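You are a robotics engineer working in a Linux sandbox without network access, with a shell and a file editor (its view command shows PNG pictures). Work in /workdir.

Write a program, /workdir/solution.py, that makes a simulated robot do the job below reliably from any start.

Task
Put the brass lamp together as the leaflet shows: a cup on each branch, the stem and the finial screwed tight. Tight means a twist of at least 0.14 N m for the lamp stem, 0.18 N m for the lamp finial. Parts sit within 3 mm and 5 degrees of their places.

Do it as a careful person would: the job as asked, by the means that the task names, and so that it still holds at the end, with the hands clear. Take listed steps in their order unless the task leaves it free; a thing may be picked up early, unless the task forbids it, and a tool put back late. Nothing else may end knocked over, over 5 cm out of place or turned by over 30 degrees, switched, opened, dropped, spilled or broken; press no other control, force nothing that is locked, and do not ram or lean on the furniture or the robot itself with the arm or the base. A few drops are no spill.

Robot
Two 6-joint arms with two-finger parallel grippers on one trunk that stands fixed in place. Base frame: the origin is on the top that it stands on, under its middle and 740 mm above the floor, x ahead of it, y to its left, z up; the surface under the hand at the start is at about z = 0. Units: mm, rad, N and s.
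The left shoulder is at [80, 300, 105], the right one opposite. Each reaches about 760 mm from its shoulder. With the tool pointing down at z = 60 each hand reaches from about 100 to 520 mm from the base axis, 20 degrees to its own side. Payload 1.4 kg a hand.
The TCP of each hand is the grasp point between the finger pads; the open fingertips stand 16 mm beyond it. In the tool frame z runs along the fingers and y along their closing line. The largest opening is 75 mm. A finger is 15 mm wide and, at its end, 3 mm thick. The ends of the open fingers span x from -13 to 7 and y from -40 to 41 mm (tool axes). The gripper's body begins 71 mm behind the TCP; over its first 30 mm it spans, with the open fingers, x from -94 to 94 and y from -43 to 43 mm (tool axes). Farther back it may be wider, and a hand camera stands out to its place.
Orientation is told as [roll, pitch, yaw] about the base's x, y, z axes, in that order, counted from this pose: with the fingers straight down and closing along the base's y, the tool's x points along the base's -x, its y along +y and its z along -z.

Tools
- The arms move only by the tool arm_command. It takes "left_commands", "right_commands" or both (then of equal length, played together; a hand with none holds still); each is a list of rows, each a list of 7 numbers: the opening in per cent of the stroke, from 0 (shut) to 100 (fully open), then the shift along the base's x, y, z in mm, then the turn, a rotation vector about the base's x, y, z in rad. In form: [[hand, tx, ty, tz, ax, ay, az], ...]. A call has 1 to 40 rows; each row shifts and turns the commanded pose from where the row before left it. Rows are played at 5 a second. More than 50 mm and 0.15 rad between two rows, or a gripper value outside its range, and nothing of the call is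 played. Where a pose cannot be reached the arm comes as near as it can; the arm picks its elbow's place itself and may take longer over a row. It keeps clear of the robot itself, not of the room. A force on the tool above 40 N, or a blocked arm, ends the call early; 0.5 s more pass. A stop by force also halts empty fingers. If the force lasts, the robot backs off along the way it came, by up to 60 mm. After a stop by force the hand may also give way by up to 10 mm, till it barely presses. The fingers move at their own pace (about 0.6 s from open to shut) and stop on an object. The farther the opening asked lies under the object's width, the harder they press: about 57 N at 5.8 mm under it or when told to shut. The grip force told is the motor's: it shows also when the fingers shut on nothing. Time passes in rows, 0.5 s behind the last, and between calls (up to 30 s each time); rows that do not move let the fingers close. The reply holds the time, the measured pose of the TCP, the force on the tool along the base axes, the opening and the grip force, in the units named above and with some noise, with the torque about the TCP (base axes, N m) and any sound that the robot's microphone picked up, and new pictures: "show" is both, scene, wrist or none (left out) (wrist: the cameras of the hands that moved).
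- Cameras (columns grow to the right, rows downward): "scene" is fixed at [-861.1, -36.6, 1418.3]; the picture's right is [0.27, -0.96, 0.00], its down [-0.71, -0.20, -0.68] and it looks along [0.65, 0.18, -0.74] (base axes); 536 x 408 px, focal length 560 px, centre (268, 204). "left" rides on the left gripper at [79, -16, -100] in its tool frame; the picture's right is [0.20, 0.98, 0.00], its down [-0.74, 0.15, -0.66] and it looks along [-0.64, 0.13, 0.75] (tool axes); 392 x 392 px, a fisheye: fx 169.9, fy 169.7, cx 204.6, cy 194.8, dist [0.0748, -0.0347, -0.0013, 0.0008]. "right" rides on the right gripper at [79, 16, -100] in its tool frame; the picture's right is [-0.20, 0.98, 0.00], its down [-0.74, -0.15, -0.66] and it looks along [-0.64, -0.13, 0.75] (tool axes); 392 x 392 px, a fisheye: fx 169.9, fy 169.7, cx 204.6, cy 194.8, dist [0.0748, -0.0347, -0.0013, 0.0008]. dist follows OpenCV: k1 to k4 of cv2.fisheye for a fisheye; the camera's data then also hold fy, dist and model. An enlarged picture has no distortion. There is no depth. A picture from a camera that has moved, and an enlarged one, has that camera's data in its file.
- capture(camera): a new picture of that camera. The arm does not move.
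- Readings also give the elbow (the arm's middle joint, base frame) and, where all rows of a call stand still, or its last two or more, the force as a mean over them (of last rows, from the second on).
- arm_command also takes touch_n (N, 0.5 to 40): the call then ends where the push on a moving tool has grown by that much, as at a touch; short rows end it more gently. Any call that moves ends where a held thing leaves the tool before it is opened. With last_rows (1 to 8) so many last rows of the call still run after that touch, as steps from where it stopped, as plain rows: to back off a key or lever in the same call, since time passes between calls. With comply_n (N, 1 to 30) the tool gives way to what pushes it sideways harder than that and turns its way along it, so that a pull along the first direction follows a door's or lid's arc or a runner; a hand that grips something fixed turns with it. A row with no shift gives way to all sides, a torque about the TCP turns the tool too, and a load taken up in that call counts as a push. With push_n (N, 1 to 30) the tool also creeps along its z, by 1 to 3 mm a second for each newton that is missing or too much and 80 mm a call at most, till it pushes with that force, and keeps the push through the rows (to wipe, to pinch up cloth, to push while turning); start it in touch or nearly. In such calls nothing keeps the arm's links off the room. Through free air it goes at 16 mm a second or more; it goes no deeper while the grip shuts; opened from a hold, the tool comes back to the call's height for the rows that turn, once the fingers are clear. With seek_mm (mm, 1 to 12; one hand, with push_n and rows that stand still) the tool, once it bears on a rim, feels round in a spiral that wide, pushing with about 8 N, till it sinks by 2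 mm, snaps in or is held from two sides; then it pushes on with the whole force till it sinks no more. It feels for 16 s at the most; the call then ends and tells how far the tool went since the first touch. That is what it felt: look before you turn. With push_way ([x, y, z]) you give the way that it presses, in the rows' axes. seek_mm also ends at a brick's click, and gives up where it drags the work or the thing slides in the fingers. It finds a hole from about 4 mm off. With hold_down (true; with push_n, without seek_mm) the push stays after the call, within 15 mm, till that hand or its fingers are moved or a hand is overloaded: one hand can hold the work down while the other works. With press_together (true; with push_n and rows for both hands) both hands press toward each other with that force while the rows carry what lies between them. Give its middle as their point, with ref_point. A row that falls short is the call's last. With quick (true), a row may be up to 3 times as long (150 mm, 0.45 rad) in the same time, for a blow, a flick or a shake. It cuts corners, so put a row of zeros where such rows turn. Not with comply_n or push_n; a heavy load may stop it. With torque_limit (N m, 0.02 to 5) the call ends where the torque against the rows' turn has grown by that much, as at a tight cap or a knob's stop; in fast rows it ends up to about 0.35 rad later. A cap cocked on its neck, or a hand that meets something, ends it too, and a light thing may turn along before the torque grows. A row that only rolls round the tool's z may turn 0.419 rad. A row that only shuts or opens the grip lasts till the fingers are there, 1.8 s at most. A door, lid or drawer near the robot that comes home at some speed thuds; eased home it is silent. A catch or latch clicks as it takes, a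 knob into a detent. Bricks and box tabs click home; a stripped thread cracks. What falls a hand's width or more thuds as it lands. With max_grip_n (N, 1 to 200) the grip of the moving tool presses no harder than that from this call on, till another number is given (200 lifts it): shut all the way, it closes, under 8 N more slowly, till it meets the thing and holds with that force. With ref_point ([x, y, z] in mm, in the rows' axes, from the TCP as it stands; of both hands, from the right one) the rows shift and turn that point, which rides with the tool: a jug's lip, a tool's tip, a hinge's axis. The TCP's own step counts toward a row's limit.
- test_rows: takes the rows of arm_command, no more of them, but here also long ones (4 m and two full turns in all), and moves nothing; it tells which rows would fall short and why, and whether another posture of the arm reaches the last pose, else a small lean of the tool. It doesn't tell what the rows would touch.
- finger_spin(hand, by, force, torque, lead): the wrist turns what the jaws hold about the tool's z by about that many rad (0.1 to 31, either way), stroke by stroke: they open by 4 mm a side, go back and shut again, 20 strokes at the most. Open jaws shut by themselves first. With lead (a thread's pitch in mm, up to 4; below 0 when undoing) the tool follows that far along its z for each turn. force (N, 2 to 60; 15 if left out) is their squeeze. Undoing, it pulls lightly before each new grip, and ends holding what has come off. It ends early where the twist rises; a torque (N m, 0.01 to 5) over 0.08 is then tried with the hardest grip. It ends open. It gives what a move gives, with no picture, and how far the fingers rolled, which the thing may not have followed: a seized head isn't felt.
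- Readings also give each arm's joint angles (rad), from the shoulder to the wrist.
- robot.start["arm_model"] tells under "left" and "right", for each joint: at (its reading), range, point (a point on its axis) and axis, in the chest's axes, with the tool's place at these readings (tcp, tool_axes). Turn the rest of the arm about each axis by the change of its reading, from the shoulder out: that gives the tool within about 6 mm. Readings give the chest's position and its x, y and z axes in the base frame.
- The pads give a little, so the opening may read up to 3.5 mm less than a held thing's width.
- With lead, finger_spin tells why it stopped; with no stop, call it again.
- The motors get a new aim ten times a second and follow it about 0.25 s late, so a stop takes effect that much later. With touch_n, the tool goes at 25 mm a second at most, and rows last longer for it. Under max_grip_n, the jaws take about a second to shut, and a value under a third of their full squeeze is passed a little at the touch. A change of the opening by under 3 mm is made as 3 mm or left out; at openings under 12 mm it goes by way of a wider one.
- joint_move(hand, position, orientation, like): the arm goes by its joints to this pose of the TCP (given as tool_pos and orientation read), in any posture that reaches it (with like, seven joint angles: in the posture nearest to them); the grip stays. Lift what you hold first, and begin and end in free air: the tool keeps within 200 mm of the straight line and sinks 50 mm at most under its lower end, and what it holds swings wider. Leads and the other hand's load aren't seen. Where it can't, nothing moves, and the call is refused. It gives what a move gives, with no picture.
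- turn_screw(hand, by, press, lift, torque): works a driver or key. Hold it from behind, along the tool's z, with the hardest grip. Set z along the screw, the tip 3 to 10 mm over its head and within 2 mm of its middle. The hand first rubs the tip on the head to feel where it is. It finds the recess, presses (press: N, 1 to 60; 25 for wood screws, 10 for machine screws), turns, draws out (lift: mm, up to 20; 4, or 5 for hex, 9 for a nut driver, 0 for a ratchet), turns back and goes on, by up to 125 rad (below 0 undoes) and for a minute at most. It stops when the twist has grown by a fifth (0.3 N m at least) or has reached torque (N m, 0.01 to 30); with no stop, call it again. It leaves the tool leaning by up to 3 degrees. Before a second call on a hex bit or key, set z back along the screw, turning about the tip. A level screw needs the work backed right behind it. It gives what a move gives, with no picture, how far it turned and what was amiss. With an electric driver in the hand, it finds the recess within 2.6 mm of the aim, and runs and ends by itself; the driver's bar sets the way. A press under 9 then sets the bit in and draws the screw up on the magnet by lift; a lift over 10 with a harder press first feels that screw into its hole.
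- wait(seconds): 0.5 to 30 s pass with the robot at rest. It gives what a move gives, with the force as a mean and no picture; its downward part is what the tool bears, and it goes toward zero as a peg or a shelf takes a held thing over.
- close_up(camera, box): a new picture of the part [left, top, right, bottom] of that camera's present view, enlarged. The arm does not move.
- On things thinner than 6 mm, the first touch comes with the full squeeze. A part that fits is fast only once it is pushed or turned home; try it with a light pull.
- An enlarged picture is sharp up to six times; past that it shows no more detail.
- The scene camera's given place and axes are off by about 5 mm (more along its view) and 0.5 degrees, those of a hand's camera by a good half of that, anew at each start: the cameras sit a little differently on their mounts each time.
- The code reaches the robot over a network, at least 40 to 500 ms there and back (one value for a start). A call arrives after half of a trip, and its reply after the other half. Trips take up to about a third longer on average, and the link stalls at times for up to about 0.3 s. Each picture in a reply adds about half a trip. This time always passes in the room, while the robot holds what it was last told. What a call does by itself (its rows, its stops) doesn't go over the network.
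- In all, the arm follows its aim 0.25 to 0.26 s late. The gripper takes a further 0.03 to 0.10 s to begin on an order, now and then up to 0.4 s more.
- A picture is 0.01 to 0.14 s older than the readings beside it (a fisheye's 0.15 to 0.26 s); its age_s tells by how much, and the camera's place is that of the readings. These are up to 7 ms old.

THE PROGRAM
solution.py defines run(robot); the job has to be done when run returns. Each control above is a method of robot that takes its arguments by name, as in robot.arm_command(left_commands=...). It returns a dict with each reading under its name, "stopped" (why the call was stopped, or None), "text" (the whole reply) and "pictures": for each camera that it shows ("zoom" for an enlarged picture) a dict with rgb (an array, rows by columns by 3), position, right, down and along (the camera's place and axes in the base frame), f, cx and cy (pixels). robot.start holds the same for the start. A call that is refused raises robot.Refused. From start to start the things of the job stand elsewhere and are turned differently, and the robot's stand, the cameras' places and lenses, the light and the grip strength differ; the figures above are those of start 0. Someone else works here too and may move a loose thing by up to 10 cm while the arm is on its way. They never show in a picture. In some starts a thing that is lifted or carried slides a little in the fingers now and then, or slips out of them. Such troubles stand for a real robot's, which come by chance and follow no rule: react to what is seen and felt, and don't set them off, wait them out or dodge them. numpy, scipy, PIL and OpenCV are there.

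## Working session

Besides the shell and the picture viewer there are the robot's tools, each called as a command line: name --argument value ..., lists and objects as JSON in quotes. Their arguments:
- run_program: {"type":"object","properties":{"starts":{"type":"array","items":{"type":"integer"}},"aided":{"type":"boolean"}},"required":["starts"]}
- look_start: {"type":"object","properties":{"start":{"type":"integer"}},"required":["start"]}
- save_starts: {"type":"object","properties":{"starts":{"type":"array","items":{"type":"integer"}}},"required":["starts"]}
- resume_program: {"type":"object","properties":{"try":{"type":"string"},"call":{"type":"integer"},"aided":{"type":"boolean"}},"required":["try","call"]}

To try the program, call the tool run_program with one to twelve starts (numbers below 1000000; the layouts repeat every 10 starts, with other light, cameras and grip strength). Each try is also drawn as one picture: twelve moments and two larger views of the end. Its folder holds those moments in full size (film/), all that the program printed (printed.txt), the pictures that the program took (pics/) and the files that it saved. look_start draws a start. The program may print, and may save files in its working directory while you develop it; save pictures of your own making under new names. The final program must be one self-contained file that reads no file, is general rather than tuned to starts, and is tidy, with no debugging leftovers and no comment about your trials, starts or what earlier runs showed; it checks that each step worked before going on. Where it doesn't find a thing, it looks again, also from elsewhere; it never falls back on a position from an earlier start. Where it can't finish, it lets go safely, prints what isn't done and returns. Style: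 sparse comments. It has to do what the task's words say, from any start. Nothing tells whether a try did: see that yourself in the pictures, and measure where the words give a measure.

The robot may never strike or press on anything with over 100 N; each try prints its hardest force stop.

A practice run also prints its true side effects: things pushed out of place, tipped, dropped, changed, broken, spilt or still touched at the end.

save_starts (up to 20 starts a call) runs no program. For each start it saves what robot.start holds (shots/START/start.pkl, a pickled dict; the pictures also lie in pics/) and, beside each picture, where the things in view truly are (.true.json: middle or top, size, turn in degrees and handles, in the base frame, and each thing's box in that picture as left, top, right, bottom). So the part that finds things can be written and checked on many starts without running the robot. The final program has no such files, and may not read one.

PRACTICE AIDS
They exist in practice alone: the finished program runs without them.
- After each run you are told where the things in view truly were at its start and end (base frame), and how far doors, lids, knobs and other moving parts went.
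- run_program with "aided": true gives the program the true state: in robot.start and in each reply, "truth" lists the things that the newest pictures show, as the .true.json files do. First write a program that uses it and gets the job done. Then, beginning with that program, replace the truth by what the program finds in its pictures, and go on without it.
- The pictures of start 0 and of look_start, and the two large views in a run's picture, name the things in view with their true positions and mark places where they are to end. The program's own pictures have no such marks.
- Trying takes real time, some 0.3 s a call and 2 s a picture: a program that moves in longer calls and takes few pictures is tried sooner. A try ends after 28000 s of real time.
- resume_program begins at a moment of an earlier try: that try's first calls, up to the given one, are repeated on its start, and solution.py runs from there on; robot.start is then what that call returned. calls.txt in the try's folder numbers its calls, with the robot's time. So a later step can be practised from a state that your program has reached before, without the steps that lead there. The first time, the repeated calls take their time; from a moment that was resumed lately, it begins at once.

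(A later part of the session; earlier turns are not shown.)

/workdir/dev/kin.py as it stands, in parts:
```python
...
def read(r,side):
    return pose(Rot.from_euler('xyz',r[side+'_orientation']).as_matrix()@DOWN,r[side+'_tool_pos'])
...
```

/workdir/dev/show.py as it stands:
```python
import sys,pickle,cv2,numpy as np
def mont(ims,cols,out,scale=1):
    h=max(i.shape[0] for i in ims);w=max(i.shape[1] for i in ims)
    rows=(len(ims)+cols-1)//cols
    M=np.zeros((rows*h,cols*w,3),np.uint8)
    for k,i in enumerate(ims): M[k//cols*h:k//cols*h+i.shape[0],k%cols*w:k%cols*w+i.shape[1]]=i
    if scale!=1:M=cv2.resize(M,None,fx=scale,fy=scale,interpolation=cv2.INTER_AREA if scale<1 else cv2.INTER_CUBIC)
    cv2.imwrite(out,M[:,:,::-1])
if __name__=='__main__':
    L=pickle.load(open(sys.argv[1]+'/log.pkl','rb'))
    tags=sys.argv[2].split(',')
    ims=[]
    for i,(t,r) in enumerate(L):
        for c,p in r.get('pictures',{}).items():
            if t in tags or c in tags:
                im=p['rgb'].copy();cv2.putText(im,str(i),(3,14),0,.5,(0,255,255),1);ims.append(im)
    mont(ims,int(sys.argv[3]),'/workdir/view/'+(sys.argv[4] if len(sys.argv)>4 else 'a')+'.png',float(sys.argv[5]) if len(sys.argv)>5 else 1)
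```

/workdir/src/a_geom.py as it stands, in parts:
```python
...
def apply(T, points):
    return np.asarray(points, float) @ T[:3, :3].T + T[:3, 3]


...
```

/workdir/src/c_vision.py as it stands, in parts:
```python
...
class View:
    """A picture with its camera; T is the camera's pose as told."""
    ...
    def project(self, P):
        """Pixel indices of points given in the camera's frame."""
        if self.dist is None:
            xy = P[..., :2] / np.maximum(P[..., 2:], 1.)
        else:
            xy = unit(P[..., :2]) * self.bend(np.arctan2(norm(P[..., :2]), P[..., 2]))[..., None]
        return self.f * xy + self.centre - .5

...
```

run_program --starts '[8,1]' --aided true

```text
start 8: the program ran to its end; ended at 169 s after 123 calls; force stops 0; side effects: none; picture: runs/007_start8/film.png
truly, at the start (base frame, mm): lamp foot middle [344.0, 216.0, 60.0], turned 137.0 degrees; lamp branch middle [652.0, 345.0, 21.0], turned 66.0 degrees; oil cup middle [192.0, 261.0, 16.0], turned -113.0 degrees; lamp branch middle [373.0, 353.0, 21.0], turned 132.0 degrees; oil cup middle [-34.0, 148.0, 16.0], turned -26.0 degrees; lamp branch middle [449.0, 302.0, 21.0], turned 39.0 degrees; oil cup middle [140.0, -12.0, 16.0], turned 55.0 degrees; lamp branch middle [615.0, 607.0, 21.0], turned -64.0 degrees; oil cup middle [162.0, 131.0, 16.0], turned 170.0 degrees; lamp branch middle [180.0, 377.0, 21.0], turned 114.0 degrees; oil cup middle [197.0, -104.0, 16.0], turned -78.0 degrees; drip dish middle [518.0, 270.0, 5.0], turned 71.0 degrees; ball spacer middle [281.0, 307.0, 11.0], turned -102.0 degrees; oil bowl middle [276.0, 57.0, 11.0], turned 51.0 degrees; lamp stem middle [386.0, 38.0, 14.0], turned -122.0 degrees; lamp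 finial middle [274.0, 435.0, 13.0], turned -2.0 degrees
truly, at the end (base frame, mm): lamp foot middle [344.0, 216.0, 60.0], turned 137.0 degrees; lamp branch middle [652.0, 345.0, 21.0], turned 66.0 degrees; oil cup middle [192.0, 261.0, 16.0], turned -113.0 degrees; lamp branch middle [373.0, 353.0, 21.0], turned 132.0 degrees; oil cup middle [-34.0, 148.0, 16.0], turned -26.0 degrees; lamp branch middle [449.0, 302.0, 21.0], turned 39.0 degrees; oil cup middle [140.0, -12.0, 16.0], turned 55.0 degrees; lamp branch middle [615.0, 607.0, 21.0], turned -64.0 degrees; oil cup middle [162.0, 131.0, 16.0], turned 170.0 degrees; lamp branch middle [180.0, 377.0, 21.0], turned 114.0 degrees; oil cup middle [197.0, -104.0, 16.0], turned -78.0 degrees; drip dish middle [518.0, 270.0, 5.0], turned 71.0 degrees; ball spacer middle [281.0, 307.0, 11.0], turned -102.0 degrees; oil bowl middle [276.0, 57.0, 11.0], turned 51.0 degrees; lamp stem middle [386.0, 38.0, 14.0], turned -122.0 degrees; lamp finial middle [274.0, 435.0, 13.0], turned -2.0 degrees
5 -0.4 -0.5] [0.3, 0.2, 1.4]
step down 1 [ 0.1 -0.8 -0.5] [0.6, -0.2, 0.5]
step down 1 [-0.1 -0.5 -0.6] [1.5, -0.5, -0.4]
step down 1 [ 0.2 -0.8  0. ] [0.5, 1.0, 0.5]
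step down 1 [-0.2 -0.4 -0.6] [2.1, 0.2, 0.5]
step down 1 [-0.7 -0.4 -1.1] [1.4, -0.2, 2.1]
step down 1 [-0.5 -0.6 -1.1] [1.3, -0.7, 0.9]
step down 1 [-0.8 -0.8 -0.7] [0.6, -1.0, 0.0]
step x .5 [-0.8 -0.2 -0.9] [-0.6, 0.2, -0.6]
step x .5 [-0.5 -0.4 -1. ] [-0.3, -0.3, -0.7]
step x .5 [-1.  -0.2 -1. ] [-0.8, -0.7, -0.4]
step x .5 [-0.2 -0.1 -0.5] [-2.1, -0.6, -3.1]
step x .5 [-0.7  0.1 -0.5] [-1.0, -0.7, -1.0]
step x .5 [-0.6 -0.3 -0.4] [-3.1, -1.1, -2.5]
step x .5 [ 0.1 -0.3 -0.9] [-1.7, -0.5, -1.1]
step x .5 [-0.4 -0.3 -0.9] [-1.0, 0.5, -0.7]
step x .5 [ 0.4 -0.2  0. ] [-3.0, -0.3, -1.9]
step x .5 [0.8 0.2 0.3] [2.5, 0.9, 2.6]
dither (4, 3, 2, 1) [ 0.31 -0.21 -0.19]
dither (4, 3, 2, 1) [ 0.21 -0.06 -0.69]
dither (4, 3, 2, 1) [0.   0.32 0.18]
dither (4, 3, 2, 1) [-0.35 -0.99  0.09]
dither (4, 3, 2, 1) [-0.66 -0.53 -0.63]
dither (6, 5, 4, 3, 2.5, 2, 1.5, 1) [-0.39 -0.19 -1.03]
dither (6, 5, 4, 3, 2.5, 2, 1.5, 1) [-0.32  0.15 -1.03]
dither (6, 5, 4, 3, 2.5, 2, 1.5, 1) [-0.99 -0.17 -0.89]
dither (6, 5, 4, 3, 2.5, 2, 1.5, 1) [-0.66 -0.36 -1.6 ]
dither (6, 5, 4, 3, 2.5, 2, 1.5, 1) [-1.56 -0.9  -1.57]
arrive [-1.05 -0.17 -0.61] [-1.05 -0.07 -0.71] [-1.15 -0.07 -0.71] [-1.15 -0.07 -0.71] 
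arrive [-0.21 -0.5  -2.2 ] [-0.21 -0.5  -2.2 ] [-0.21 -0.5  -2.3 ] [-0.21 -0.5  -2.3 ] 
arrive [-1.13 -0.71 -2.51] [-1.13 -0.61 -2.41] [-1.13 -0.61 -2.41] [-1.03 -0.51 -2.31] 
arrive [-0.25 -0.8  -1.43] [-0.15 -0.7  -1.33] [-0.15 -0.7  -1.33] [-0.15 -0.7  -1.33] 
time: 168.4
left_tool_pos: [382.9, 344.0, 170.1]
left_orientation: [-0.162, -0.412, 0.562]
left_contact_force: [-1.7, 0.4, -1.4]
left_mean force: [-1.33, -0.63, -0.94]
left_wrist_torque: [0.03, -0.02, 0.03]
left_grip_width: 14.4
left_gripper_force: 0.1
left_joint angles: [-0.185, -0.035, 0.0, 1.703, 1.033, 1.566, 0.346]
left_elbow: [70.9, 302.0, 369.0]
right_tool_pos: [299.4, -242.4, 130.7]
right_orientation: [0.003, 0.004, 0.003]
right_contact_force: [-0.1, -0.1, -0.5]
right_mean force: [-0.04, -0.48, 0.03]
right_wrist_torque: [-0.02, -0.01, 0.0]
right_grip_width: 74.9
right_gripper_force: 0.1
right_joint angles: [0.199, 0.066, 0.0, 1.735, 1.342, 1.567, 0.197]
right_elbow: [97.0, -293.1, 368.1]
left joints allow a turn about the tool's z of: [2.443, -1.745]
chest position: [-0.0, -0.1, 105.0]
chest axes: [[1.0, 0.0, 0.0], [0.0, 1.0, 0.0], [0.0, 0.0, 1.0]]

start 1: the program ran to its end; ended at 111 s after 91 calls; force stops 0; side effects: none; picture: runs/007_start1/film.png
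truly, at the start (base frame, mm): lamp foot middle [394.0, 198.0, 60.0], turned 35.0 degrees; lamp branch middle [422.0, 603.0, 21.0], turned 58.0 degrees; oil cup middle [-80.0, 120.0, 16.0], turned -152.0 degrees; lamp branch middle [532.0, 228.0, 21.0], turned 132.0 degrees; oil cup middle [207.0, 312.0, 16.0], turned 102.0 degrees; lamp branch middle [293.0, 430.0, 21.0], turned -180.0 degrees; oil cup middle [84.0, -128.0, 16.0], turned 40.0 degrees; lamp branch middle [497.0, 686.0, 21.0], turned -22.0 degrees; oil cup middle [223.0, 172.0, 16.0], turned 141.0 degrees; lamp branch middle [690.0, 283.0, 21.0], turned -50.0 degrees; drip dish middle [146.0, 224.0, 5.0], turned -121.0 degrees; ball spacer middle [351.0, 328.0, 11.0], turned -4.0 degrees; oil bowl middle [255.0, -11.0, 11.0], turned -112.0 degrees; lamp stem middle [431.0, 76.0, 14.0], turned 42.0 degrees; lamp finial middle [674.0, 535.0, 13.0], turned -148.0 degrees; furniture polish can middle [205.0, -403.0, 98.0], turned -135.0 degrees
truly, at the end (base frame, mm): lamp foot middle [394.0, 198.0, 60.0], turned 35.0 degrees; lamp branch middle [422.0, 603.0, 21.0], turned 58.0 degrees; oil cup middle [-80.0, 120.0, 16.0], turned -152.0 degrees; lamp branch middle [532.0, 228.0, 21.0], turned 132.0 degrees; oil cup middle [207.0, 312.0, 16.0], turned 102.0 degrees; lamp branch middle [293.0, 430.0, 21.0], turned -180.0 degrees; oil cup middle [84.0, -128.0, 16.0], turned 40.0 degrees; lamp branch middle [497.0, 686.0, 21.0], turned -22.0 degrees; oil cup middle [223.0, 172.0, 16.0], turned 141.0 degrees; lamp branch middle [690.0, 283.0, 21.0], turned -50.0 degrees; drip dish middle [146.0, 224.0, 5.0], turned -121.0 degrees; ball spacer middle [351.0, 328.0, 11.0], turned -4.0 degrees; oil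 bowl middle [255.0, -11.0, 11.0], turned -112.0 degrees; lamp stem middle [431.0, 76.0, 14.0], turned 42.0 degrees; lamp finial middle [674.0, 535.0, 13.0], turned -148.0 degrees; furniture polish can middle [205.0, -403.0, 98.0], turned -135.0 degrees
own 1 [ 0.  -0.6 -0.4] [-0.2, -0.3, 0.3]
step down 1 [-0.6 -0.7 -1. ] [2.0, 0.8, 0.9]
step down 1 [-0.3 -0.8 -0.2] [0.5, 1.1, 0.8]
step down 1 [ 0.   0.  -0.3] [0.8, 0.1, 0.0]
step down 1 [-0.2 -0.1 -0.8] [2.1, 0.0, 1.9]
step down 1 [ 0.5 -0.5 -0.7] [0.6, 0.1, 0.1]
step down 1 [ 0.  -0.4 -1.2] [1.9, -0.2, 0.8]
step down 1 [-0.4 -0.1 -1.5] [1.5, 0.5, 1.3]
step x .5 [-0.7 -0.2 -1.3] [-0.7, 0.3, -0.5]
step x .5 [-1.1 -0.2 -1.2] [-0.9, -0.7, -0.7]
step x .5 [-0.6  0.4 -0.8] [1.3, -0.3, 0.5]
step x .5 [-1.1  0.4 -0.9] [1.0, -1.3, 1.0]
step x .5 [-1.5  0.1 -1. ] [-1.5, 0.2, 0.3]
step x .5 [-1.2 -0.3 -1.7] [-1.7, 0.5, -1.1]
step x .5 [-0.8  0.4 -1.9] [-1.1, -0.2, -0.8]
step x .5 [-0.6  0.5 -0.8] [-1.3, -1.6, -1.5]
step x .5 [-0.6  0.4 -0.8] [-1.7, -1.4, -1.6]
step x .5 [-0.8  0.4 -1.1] [-1.5, -0.7, -0.6]
dither (4, 3, 2, 1) [ 0.31 -0.01 -1.59]
dither (4, 3, 2, 1) [ 0.21 -0.16 -1.49]
dither (4, 3, 2, 1) [ 0.5   0.12 -1.22]
dither (4, 3, 2, 1) [ 0.95 -0.59 -1.81]
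dither (4, 3, 2, 1) [ 1.14 -0.63 -2.53]
dither (6, 5, 4, 3, 2.5, 2, 1.5, 1) [ 0.81 -0.69 -1.43]
dither (6, 5, 4, 3, 2.5, 2, 1.5, 1) [-0.42 -0.55 -1.43]
dither (6, 5, 4, 3, 2.5, 2, 1.5, 1) [ 0.31  0.03 -2.29]
dither (6, 5, 4, 3, 2.5, 2, 1.5, 1) [-0.36 -0.56 -2.2 ]
dither (6, 5, 4, 3, 2.5, 2, 1.5, 1) [-0.66 -0.5  -2.67]
arrive [-0.65 -0.47 -2.11] [-0.75 -0.37 -2.11] [-0.75 -0.37 -2.11] [-0.75 -0.27 -2.21] 
arrive [ 0.39 -0.3  -2.7 ] [ 0.49  0.2  -2.5 ] [ 0.39  0.2  -2.6 ] [ 0.39  0.2  -2.6 ] 
arrive [-1.23  0.59 -2.31] [-1.33  0.69 -2.31] [-1.33  0.69 -2.31] [-1.23  0.69 -2.31] 
arrive [-1.75  0.9  -2.73] [-1.75  0.9  -2.73] [-1.65  1.   -2.73] [-1.65  1.   -2.63] 
time: 111.3
left_tool_pos: [381.4, 345.7, 168.8]
left_orientation: [-0.157, -0.408, 0.56]
left_contact_force: [-1.6, -1.4, 0.4]
left_mean force: [-0.69, -0.8, -0.56]
left_wrist_torque: [0.01, 0.01, 0.03]
left_grip_width: 75.0
left_gripper_force: 0.0
left_joint angles: [-0.188, -0.037, 0.0, 1.707, 1.033, 1.567, 0.34]
left_elbow: [69.9, 302.0, 369.2]
right_tool_pos: [301.2, -242.0, 130.6]
right_orientation: [0.003, -0.004, 0.0]
right_contact_force: [-0.3, 0.5, 0.6]
right_mean force: [0.06, 0.15, -0.11]
right_wrist_torque: [-0.03, 0.0, -0.02]
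right_grip_width: 75.0
right_gripper_force: 0.0
right_joint angles: [0.199, 0.066, 0.0, 1.733, 1.337, 1.567, 0.199]
right_elbow: [96.9, -292.8, 368.0]
left joints allow a turn about the tool's z of: [2.443, -1.745]
chest position: [0.1, 0.0, 105.1]
chest axes: [[1.0, 0.0, 0.0], [0.0, 1.0, 0.0], [0.0, 0.0, 1.0]]
```

```bash
cd /workdir/dev; head -60 ../runs/007_start8/printed.txt; head -22 ../runs/007_start1/printed.txt; python -c "
import pickle,numpy as np
for s in range(10):
    d=pickle.load(open(f'../shots/{s}/start.pkl','rb'));print(s,d['left_tool_pos'],d['right_tool_pos'],d['right_orientation'])
"; python show.py ../runs/007_start8 grip 4 a 0.9
```

```text
side (np.float64(1.042155952243656), array([ 0.33, -0.42,  2.01,  0.44,  1.42, -0.67]))
[-1.8 -0.6 -0.7]
[-1.4 -1.3  0.2]
front (np.float64(0.18340345874813058), array([ 0.97, -0.05,  2.5 , -1.35,  0.36, -1.68]))
[-0.8  0.   0.8]
[-0.7 -0.1  0.3]
back (np.float64(0.982274267606863), array([ 0.77, -0.25,  1.89,  0.55,  1.12,  0.59]))
[ 1.2 -0.1  0.1]
[0.2 0.1 0.4]
tip (np.float64(0.839495378421339), array([ 1.22, -0.27,  2.07, -0.7 ,  1.44, -0.  ]))
[ 0.4  0.6 -2.4]
[-0.6  0.9 -1.6]
descend 1 0 [-0.6 -1.2  0.7] [1.7, 0.8, 1.8]
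descend 1 0 [ 0.7 -1.1  1.6] [2.1, 0.5, 1.5]
descend 1 0.7 [1.2 1.  1.2] [2.5, 0.3, 1.9]
descend 1 1.4 [-0.3  0.5  0.4] [3.3, -0.2, 3.1]
descend 1 2.1 [-0.2  0.2  0.9] [2.7, 1.3, 1.7]
descend 5 0 [ 0.3 -0.9  0.9] [2.1, 1.3, 1.8]
descend 5 0 [ 0.5 -0.6  0.5] [2.0, 0.6, 1.2]
descend 5 0.7 [-0.1 -0.5  0.1] [3.6, -0.6, 1.9]
descend 5 1.4 [-0.2  0.3  0.6] [2.0, 0.3, 2.3]
descend 5 2.1 [-0.5  0.2  0.7] [2.8, -0.2, 0.8]
descend 12 0 [-0.1 -0.6  0.7] [1.7, -0.1, 0.9]
descend 12 0 [ 0.1 -0.4  0. ] [1.5, -0.2, 2.5]
descend 12 0.7 [-0.2 -0.7  0.4] [1.4, -0.4, 1.3]
descend 12 1.4 [-0.1 -0.3  0.3] [-0.4, -0.7, -0.2]
descend 12 2.1 [ 0.8 -0.5 -0.3] [0.0, 0.1, -0.1]
step down 1 [ 0.5 -0.4 -0.1] [-0.2, 0.2, 1.5]
step down 1 [-0.4 -0.3 -1.2] [1.8, 0.1, 1.8]
step down 1 [-0.4 -0.3 -0.2] [2.3, -0.2, 1.2]
step down 1 [-0.8 -0.4 -0.7] [1.5, -0.9, 0.9]
step down 1 [-0.5 -0.4 -0.5] [0.3, 0.2, 1.4]
step down 1 [ 0.1 -0.8 -0.5] [0.6, -0.2, 0.5]
step down 1 [-0.1 -0.5 -0.6] [1.5, -0.5, -0.4]
step down 1 [ 0.2 -0.8  0. ] [0.5, 1.0, 0.5]
step down 1 [-0.2 -0.4 -0.6] [2.1, 0.2, 0.5]
step down 1 [-0.7 -0.4 -1.1] [1.4, -0.2, 2.1]
step down 1 [-0.5 -0.6 -1.1] [1.3, -0.7, 0.9]
step down 1 [-0.8 -0.8 -0.7] [0.6, -1.0, 0.0]
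step x .5 [-0.8 -0.2 -0.9] [-0.6, 0.2, -0.6]
step x .5 [-0.5 -0.4 -1. ] [-0.3, -0.3, -0.7]
step x .5 [-1.  -0.2 -1. ] [-0.8, -0.7, -0.4]
step x .5 [-0.2 -0.1 -0.5] [-2.1, -0.6, -3.1]
step x .5 [-0.7  0.1 -0.5] [-1.0, -0.7, -1.0]
step x .5 [-0.6 -0.3 -0.4] [-3.1, -1.1, -2.5]
step x .5 [ 0.1 -0.3 -0.9] [-1.7, -0.5, -1.1]
step x .5 [-0.4 -0.3 -0.9] [-1.0, 0.5, -0.7]
step x .5 [ 0.4 -0.2  0. ] [-3.0, -0.3, -1.9]
step x .5 [0.8 0.2 0.3] [2.5, 0.9, 2.6]
dither (4, 3, 2, 1) [ 0.31 -0.21 -0.19]
dither (4, 3, 2, 1) [ 0.21 -0.06 -0.69]
dither (4, 3, 2, 1) [0.   0.32 0.18]
dither (4, 3, 2, 1) [-0.35 -0.99  0.09]
dither (4, 3, 2, 1) [-0.66 -0.53 -0.63]
dither (6, 5, 4, 3, 2.5, 2, 1.5, 1) [-0.39 -0.19 -1.03]
dither (6, 5, 4, 3, 2.5, 2, 1.5, 1) [-0.32  0.15 -1.03]
dither (6, 5, 4, 3, 2.5, 2, 1.5, 1) [-0.99 -0.17 -0.89]
dither (6, 5, 4, 3, 2.5, 2, 1.5, 1) [-0.66 -0.36 -1.6 ]
dither (6, 5, 4, 3, 2.5, 2, 1.5, 1) [-1.56 -0.9  -1.57]
arrive [-1.05 -0.17 -0.61] [-1.05 -0.07 -0.71] [-1.15 -0.07 -0.71] [-1.15 -0.07 -0.71] 
descend 1 0 [-0.4 -1.4  0.2] [1.7, 0.2, 1.6]
descend 1 0 [ 0.6 -1.7  0.9] [1.7, 0.6, 1.7]
descend 1 0.7 [ 0.2 -0.8 -0.9] [3.3, 0.0, 2.3]
descend 1 1.4 [ 1.1  0.4 -0.8] [2.8, 0.1, 1.7]
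descend 1 2.1 [ 0.1 -0.8 -1.9] [2.8, 0.1, 1.5]
descend 5 0 [-0.7 -0.7 -0.6] [1.7, 0.1, 1.0]
descend 5 0 [-0.4 -0.8 -1.1] [1.7, 1.0, 1.4]
descend 5 0.7 [ 0.2  0.2 -0.5] [1.4, 0.4, 1.6]
descend 5 1.4 [-0.6 -0.7 -0.5] [1.4, -0.2, 0.9]
descend 5 2.1 [-0.8 -0.6  0. ] [2.1, 0.3, 0.8]
descend 12 0 [ 0.  -0.1 -0.4] [1.9, -0.3, 1.2]
descend 12 0 [-0.4 -0.5 -0.1] [0.6, 0.6, 1.5]
descend 12 0.7 [ 0.2 -0.3 -0.8] [0.0, -0.8, 0.8]
descend 12 1.4 [ 0.1 -0.7 -1.3] [1.2, -0.2, 1.6]
descend 12 2.1 [-0.8 -0.2 -1. ] [1.3, 0.2, 0.9]
step down 1 [-0.4 -0.2 -0.9] [0.6, 0.4, 0.9]
step down 1 [-0.8 -0.2 -1.3] [1.9, -0.2, 1.2]
step down 1 [-0.4 -0.2 -0.3] [1.1, -0.3, 0.0]
step down 1 [-0.2 -0.5 -1.3] [1.1, -0.6, 1.0]
step down 1 [ 0.  -0.6 -0.4] [-0.2, -0.3, 0.3]
step down 1 [-0.6 -0.7 -1. ] [2.0, 0.8, 0.9]
step down 1 [-0.3 -0.8 -0.2] [0.5, 1.1, 0.8]
0 [398.1, 297.3, 131.0] [307.2, -297.6, 130.3] [0.003, 0.0, -0.001]
1 [398.2, 298.0, 133.4] [301.1, -242.0, 130.5] [0.003, -0.004, 0.0]
2 [399.9, 297.4, 115.0] [306.3, -298.2, 130.2] [0.004, 0.01, 0.0]
3 [399.6, 297.7, 116.2] [306.1, -298.1, 130.5] [0.003, 0.009, -0.002]
4 [397.5, 297.6, 130.9] [389.3, -219.0, 130.2] [0.005, -0.003, 0.002]
5 [398.1, 297.5, 131.5] [388.5, -219.6, 130.9] [0.003, -0.002, 0.002]
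6 [399.4, 297.4, 120.0] [397.2, -297.9, 130.9] [0.004, 0.003, -0.004]
7 [399.1, 297.5, 125.6] [306.4, -298.0, 130.9] [0.002, 0.004, -0.002]
8 [399.5, 297.9, 110.5] [299.3, -242.4, 130.6] [0.003, 0.004, 0.003]
9 [397.4, 297.4, 131.8] [306.8, -298.1, 130.5] [0.002, 0.002, -0.002]
```

View /workdir/view/a.png

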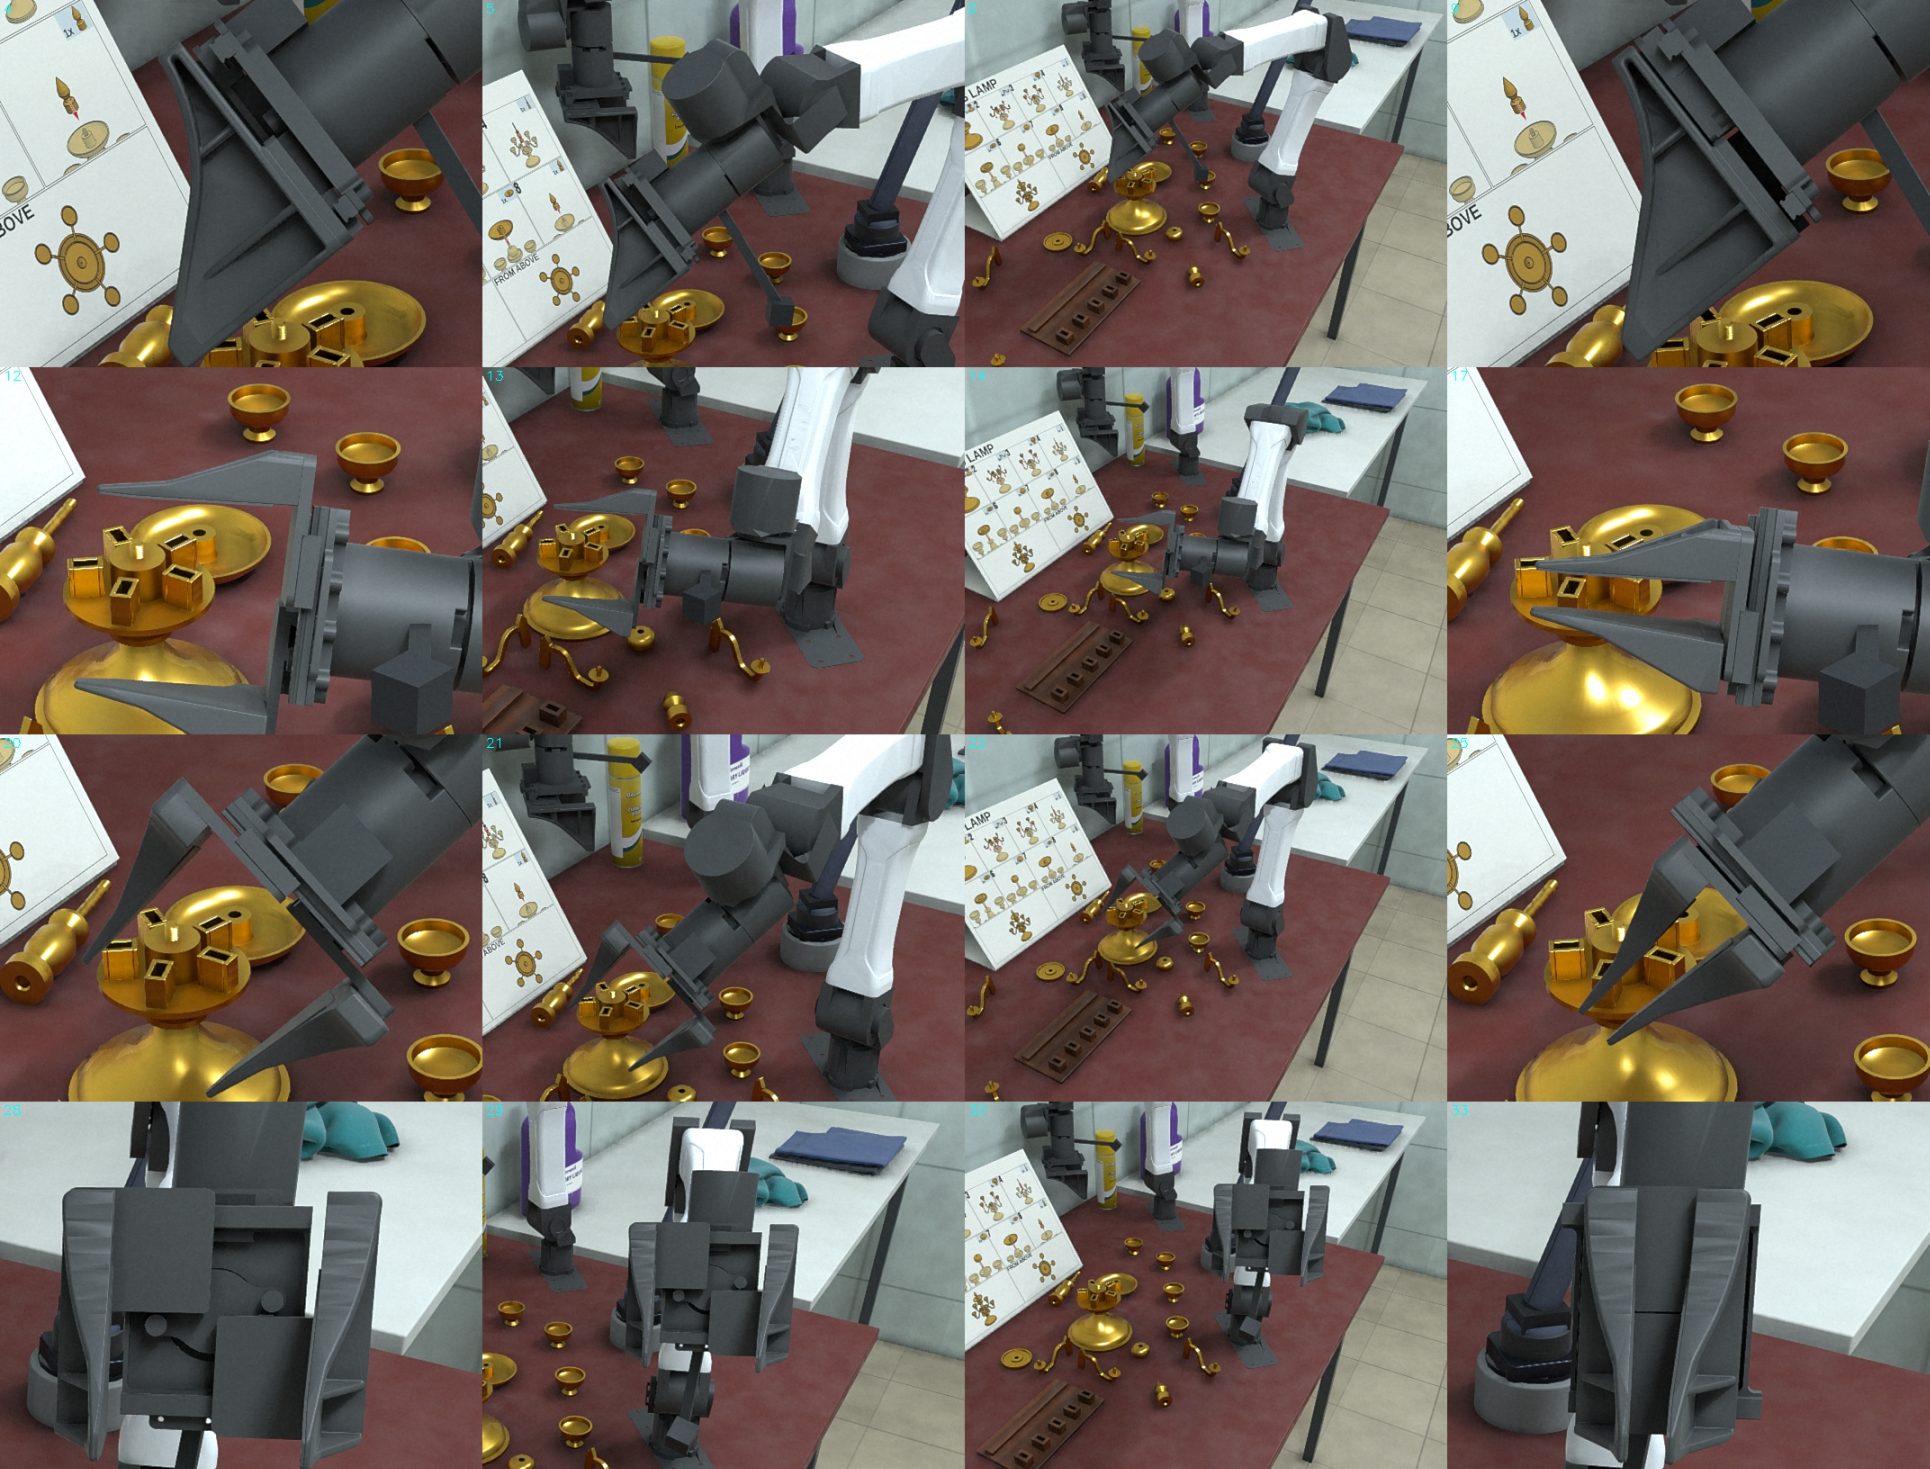

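```bash
cd /workdir/dev; cat > grect.py <<'EOF'
from lib import *
import kin,pickle
from show import mont
L=pickle.load(open('../runs/007_start8/log.pkl','rb'))
def rect(i,ax,ay,an,off,xr,yr,s):
    r=L[i][1];v=View(r['pictures']['zoom']);T=inv(v.T)@kin.read(r['reading'],'left')
    X,Y=np.meshgrid(np.arange(*xr,1/s),np.arange(*yr,1/s));P=np.zeros(X.shape+(3,));P[...,ax]=X;P[...,ay]=Y;P[...,an]=off
    im=cv2.remap(v.rgb,v.project(apply(T,P)).astype(np.float32),None,cv2.INTER_CUBIC)
    im=(255*(im/255.)**.65).astype(np.uint8);g=im.copy()
    for x in range(xr[0],xr[1],10):cv2.line(g,(int((x-xr[0])*s),0),(int((x-xr[0])*s),9999),(0,255,255) if x%50 else (255,0,0))
    for y in range(yr[0],yr[1],10):cv2.line(g,(0,int((y-yr[0])*s)),(9999,int((y-yr[0])*s)),(0,255,255) if y%50 else (255,0,0))
    im=cv2.addWeighted(im,.7,g,.3,0)
    for x in range(xr[0],xr[1],20):cv2.putText(im,str(x),(int((x-xr[0])*s),10),0,.35,(0,0,255))
    for y in range(yr[0],yr[1],20):cv2.putText(im,str(y),(0,int((y-yr[0])*s)),0,.35,(0,0,255))
    print(i,'eye',inv(T)[:3,3],r['reading']['left_grip_width'])
    return im
mont([rect(9,0,2,1,8,(-110,30),(-110,30),4.2),rect(17,1,2,0,0,(-70,70),(-110,30),4.2),rect(33,0,1,2,-40,(-110,30),(-70,70),4.2),
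rect(5,0,2,1,0,(-160,120),(-260,20),2.1),rect(13,1,2,0,-44,(-140,140),(-260,20),2.1),rect(21,1,2,0,-44,(-140,140),(-260,20),2.1)],3,'../view/a.png')
EOF
python grect.py
```

```text
9 eye [ -1.32 901.34   0.96] 14.8
17 eye [797.32   1.77   2.67] 15.2
33 eye [ -2.56   0.58 628.4 ] 14.4
5 eye [ -3.33 901.22   2.14] 74.9
13 eye [796.99   1.37   2.71] 74.9
21 eye [-856.96    0.98    2.06] 74.9
```

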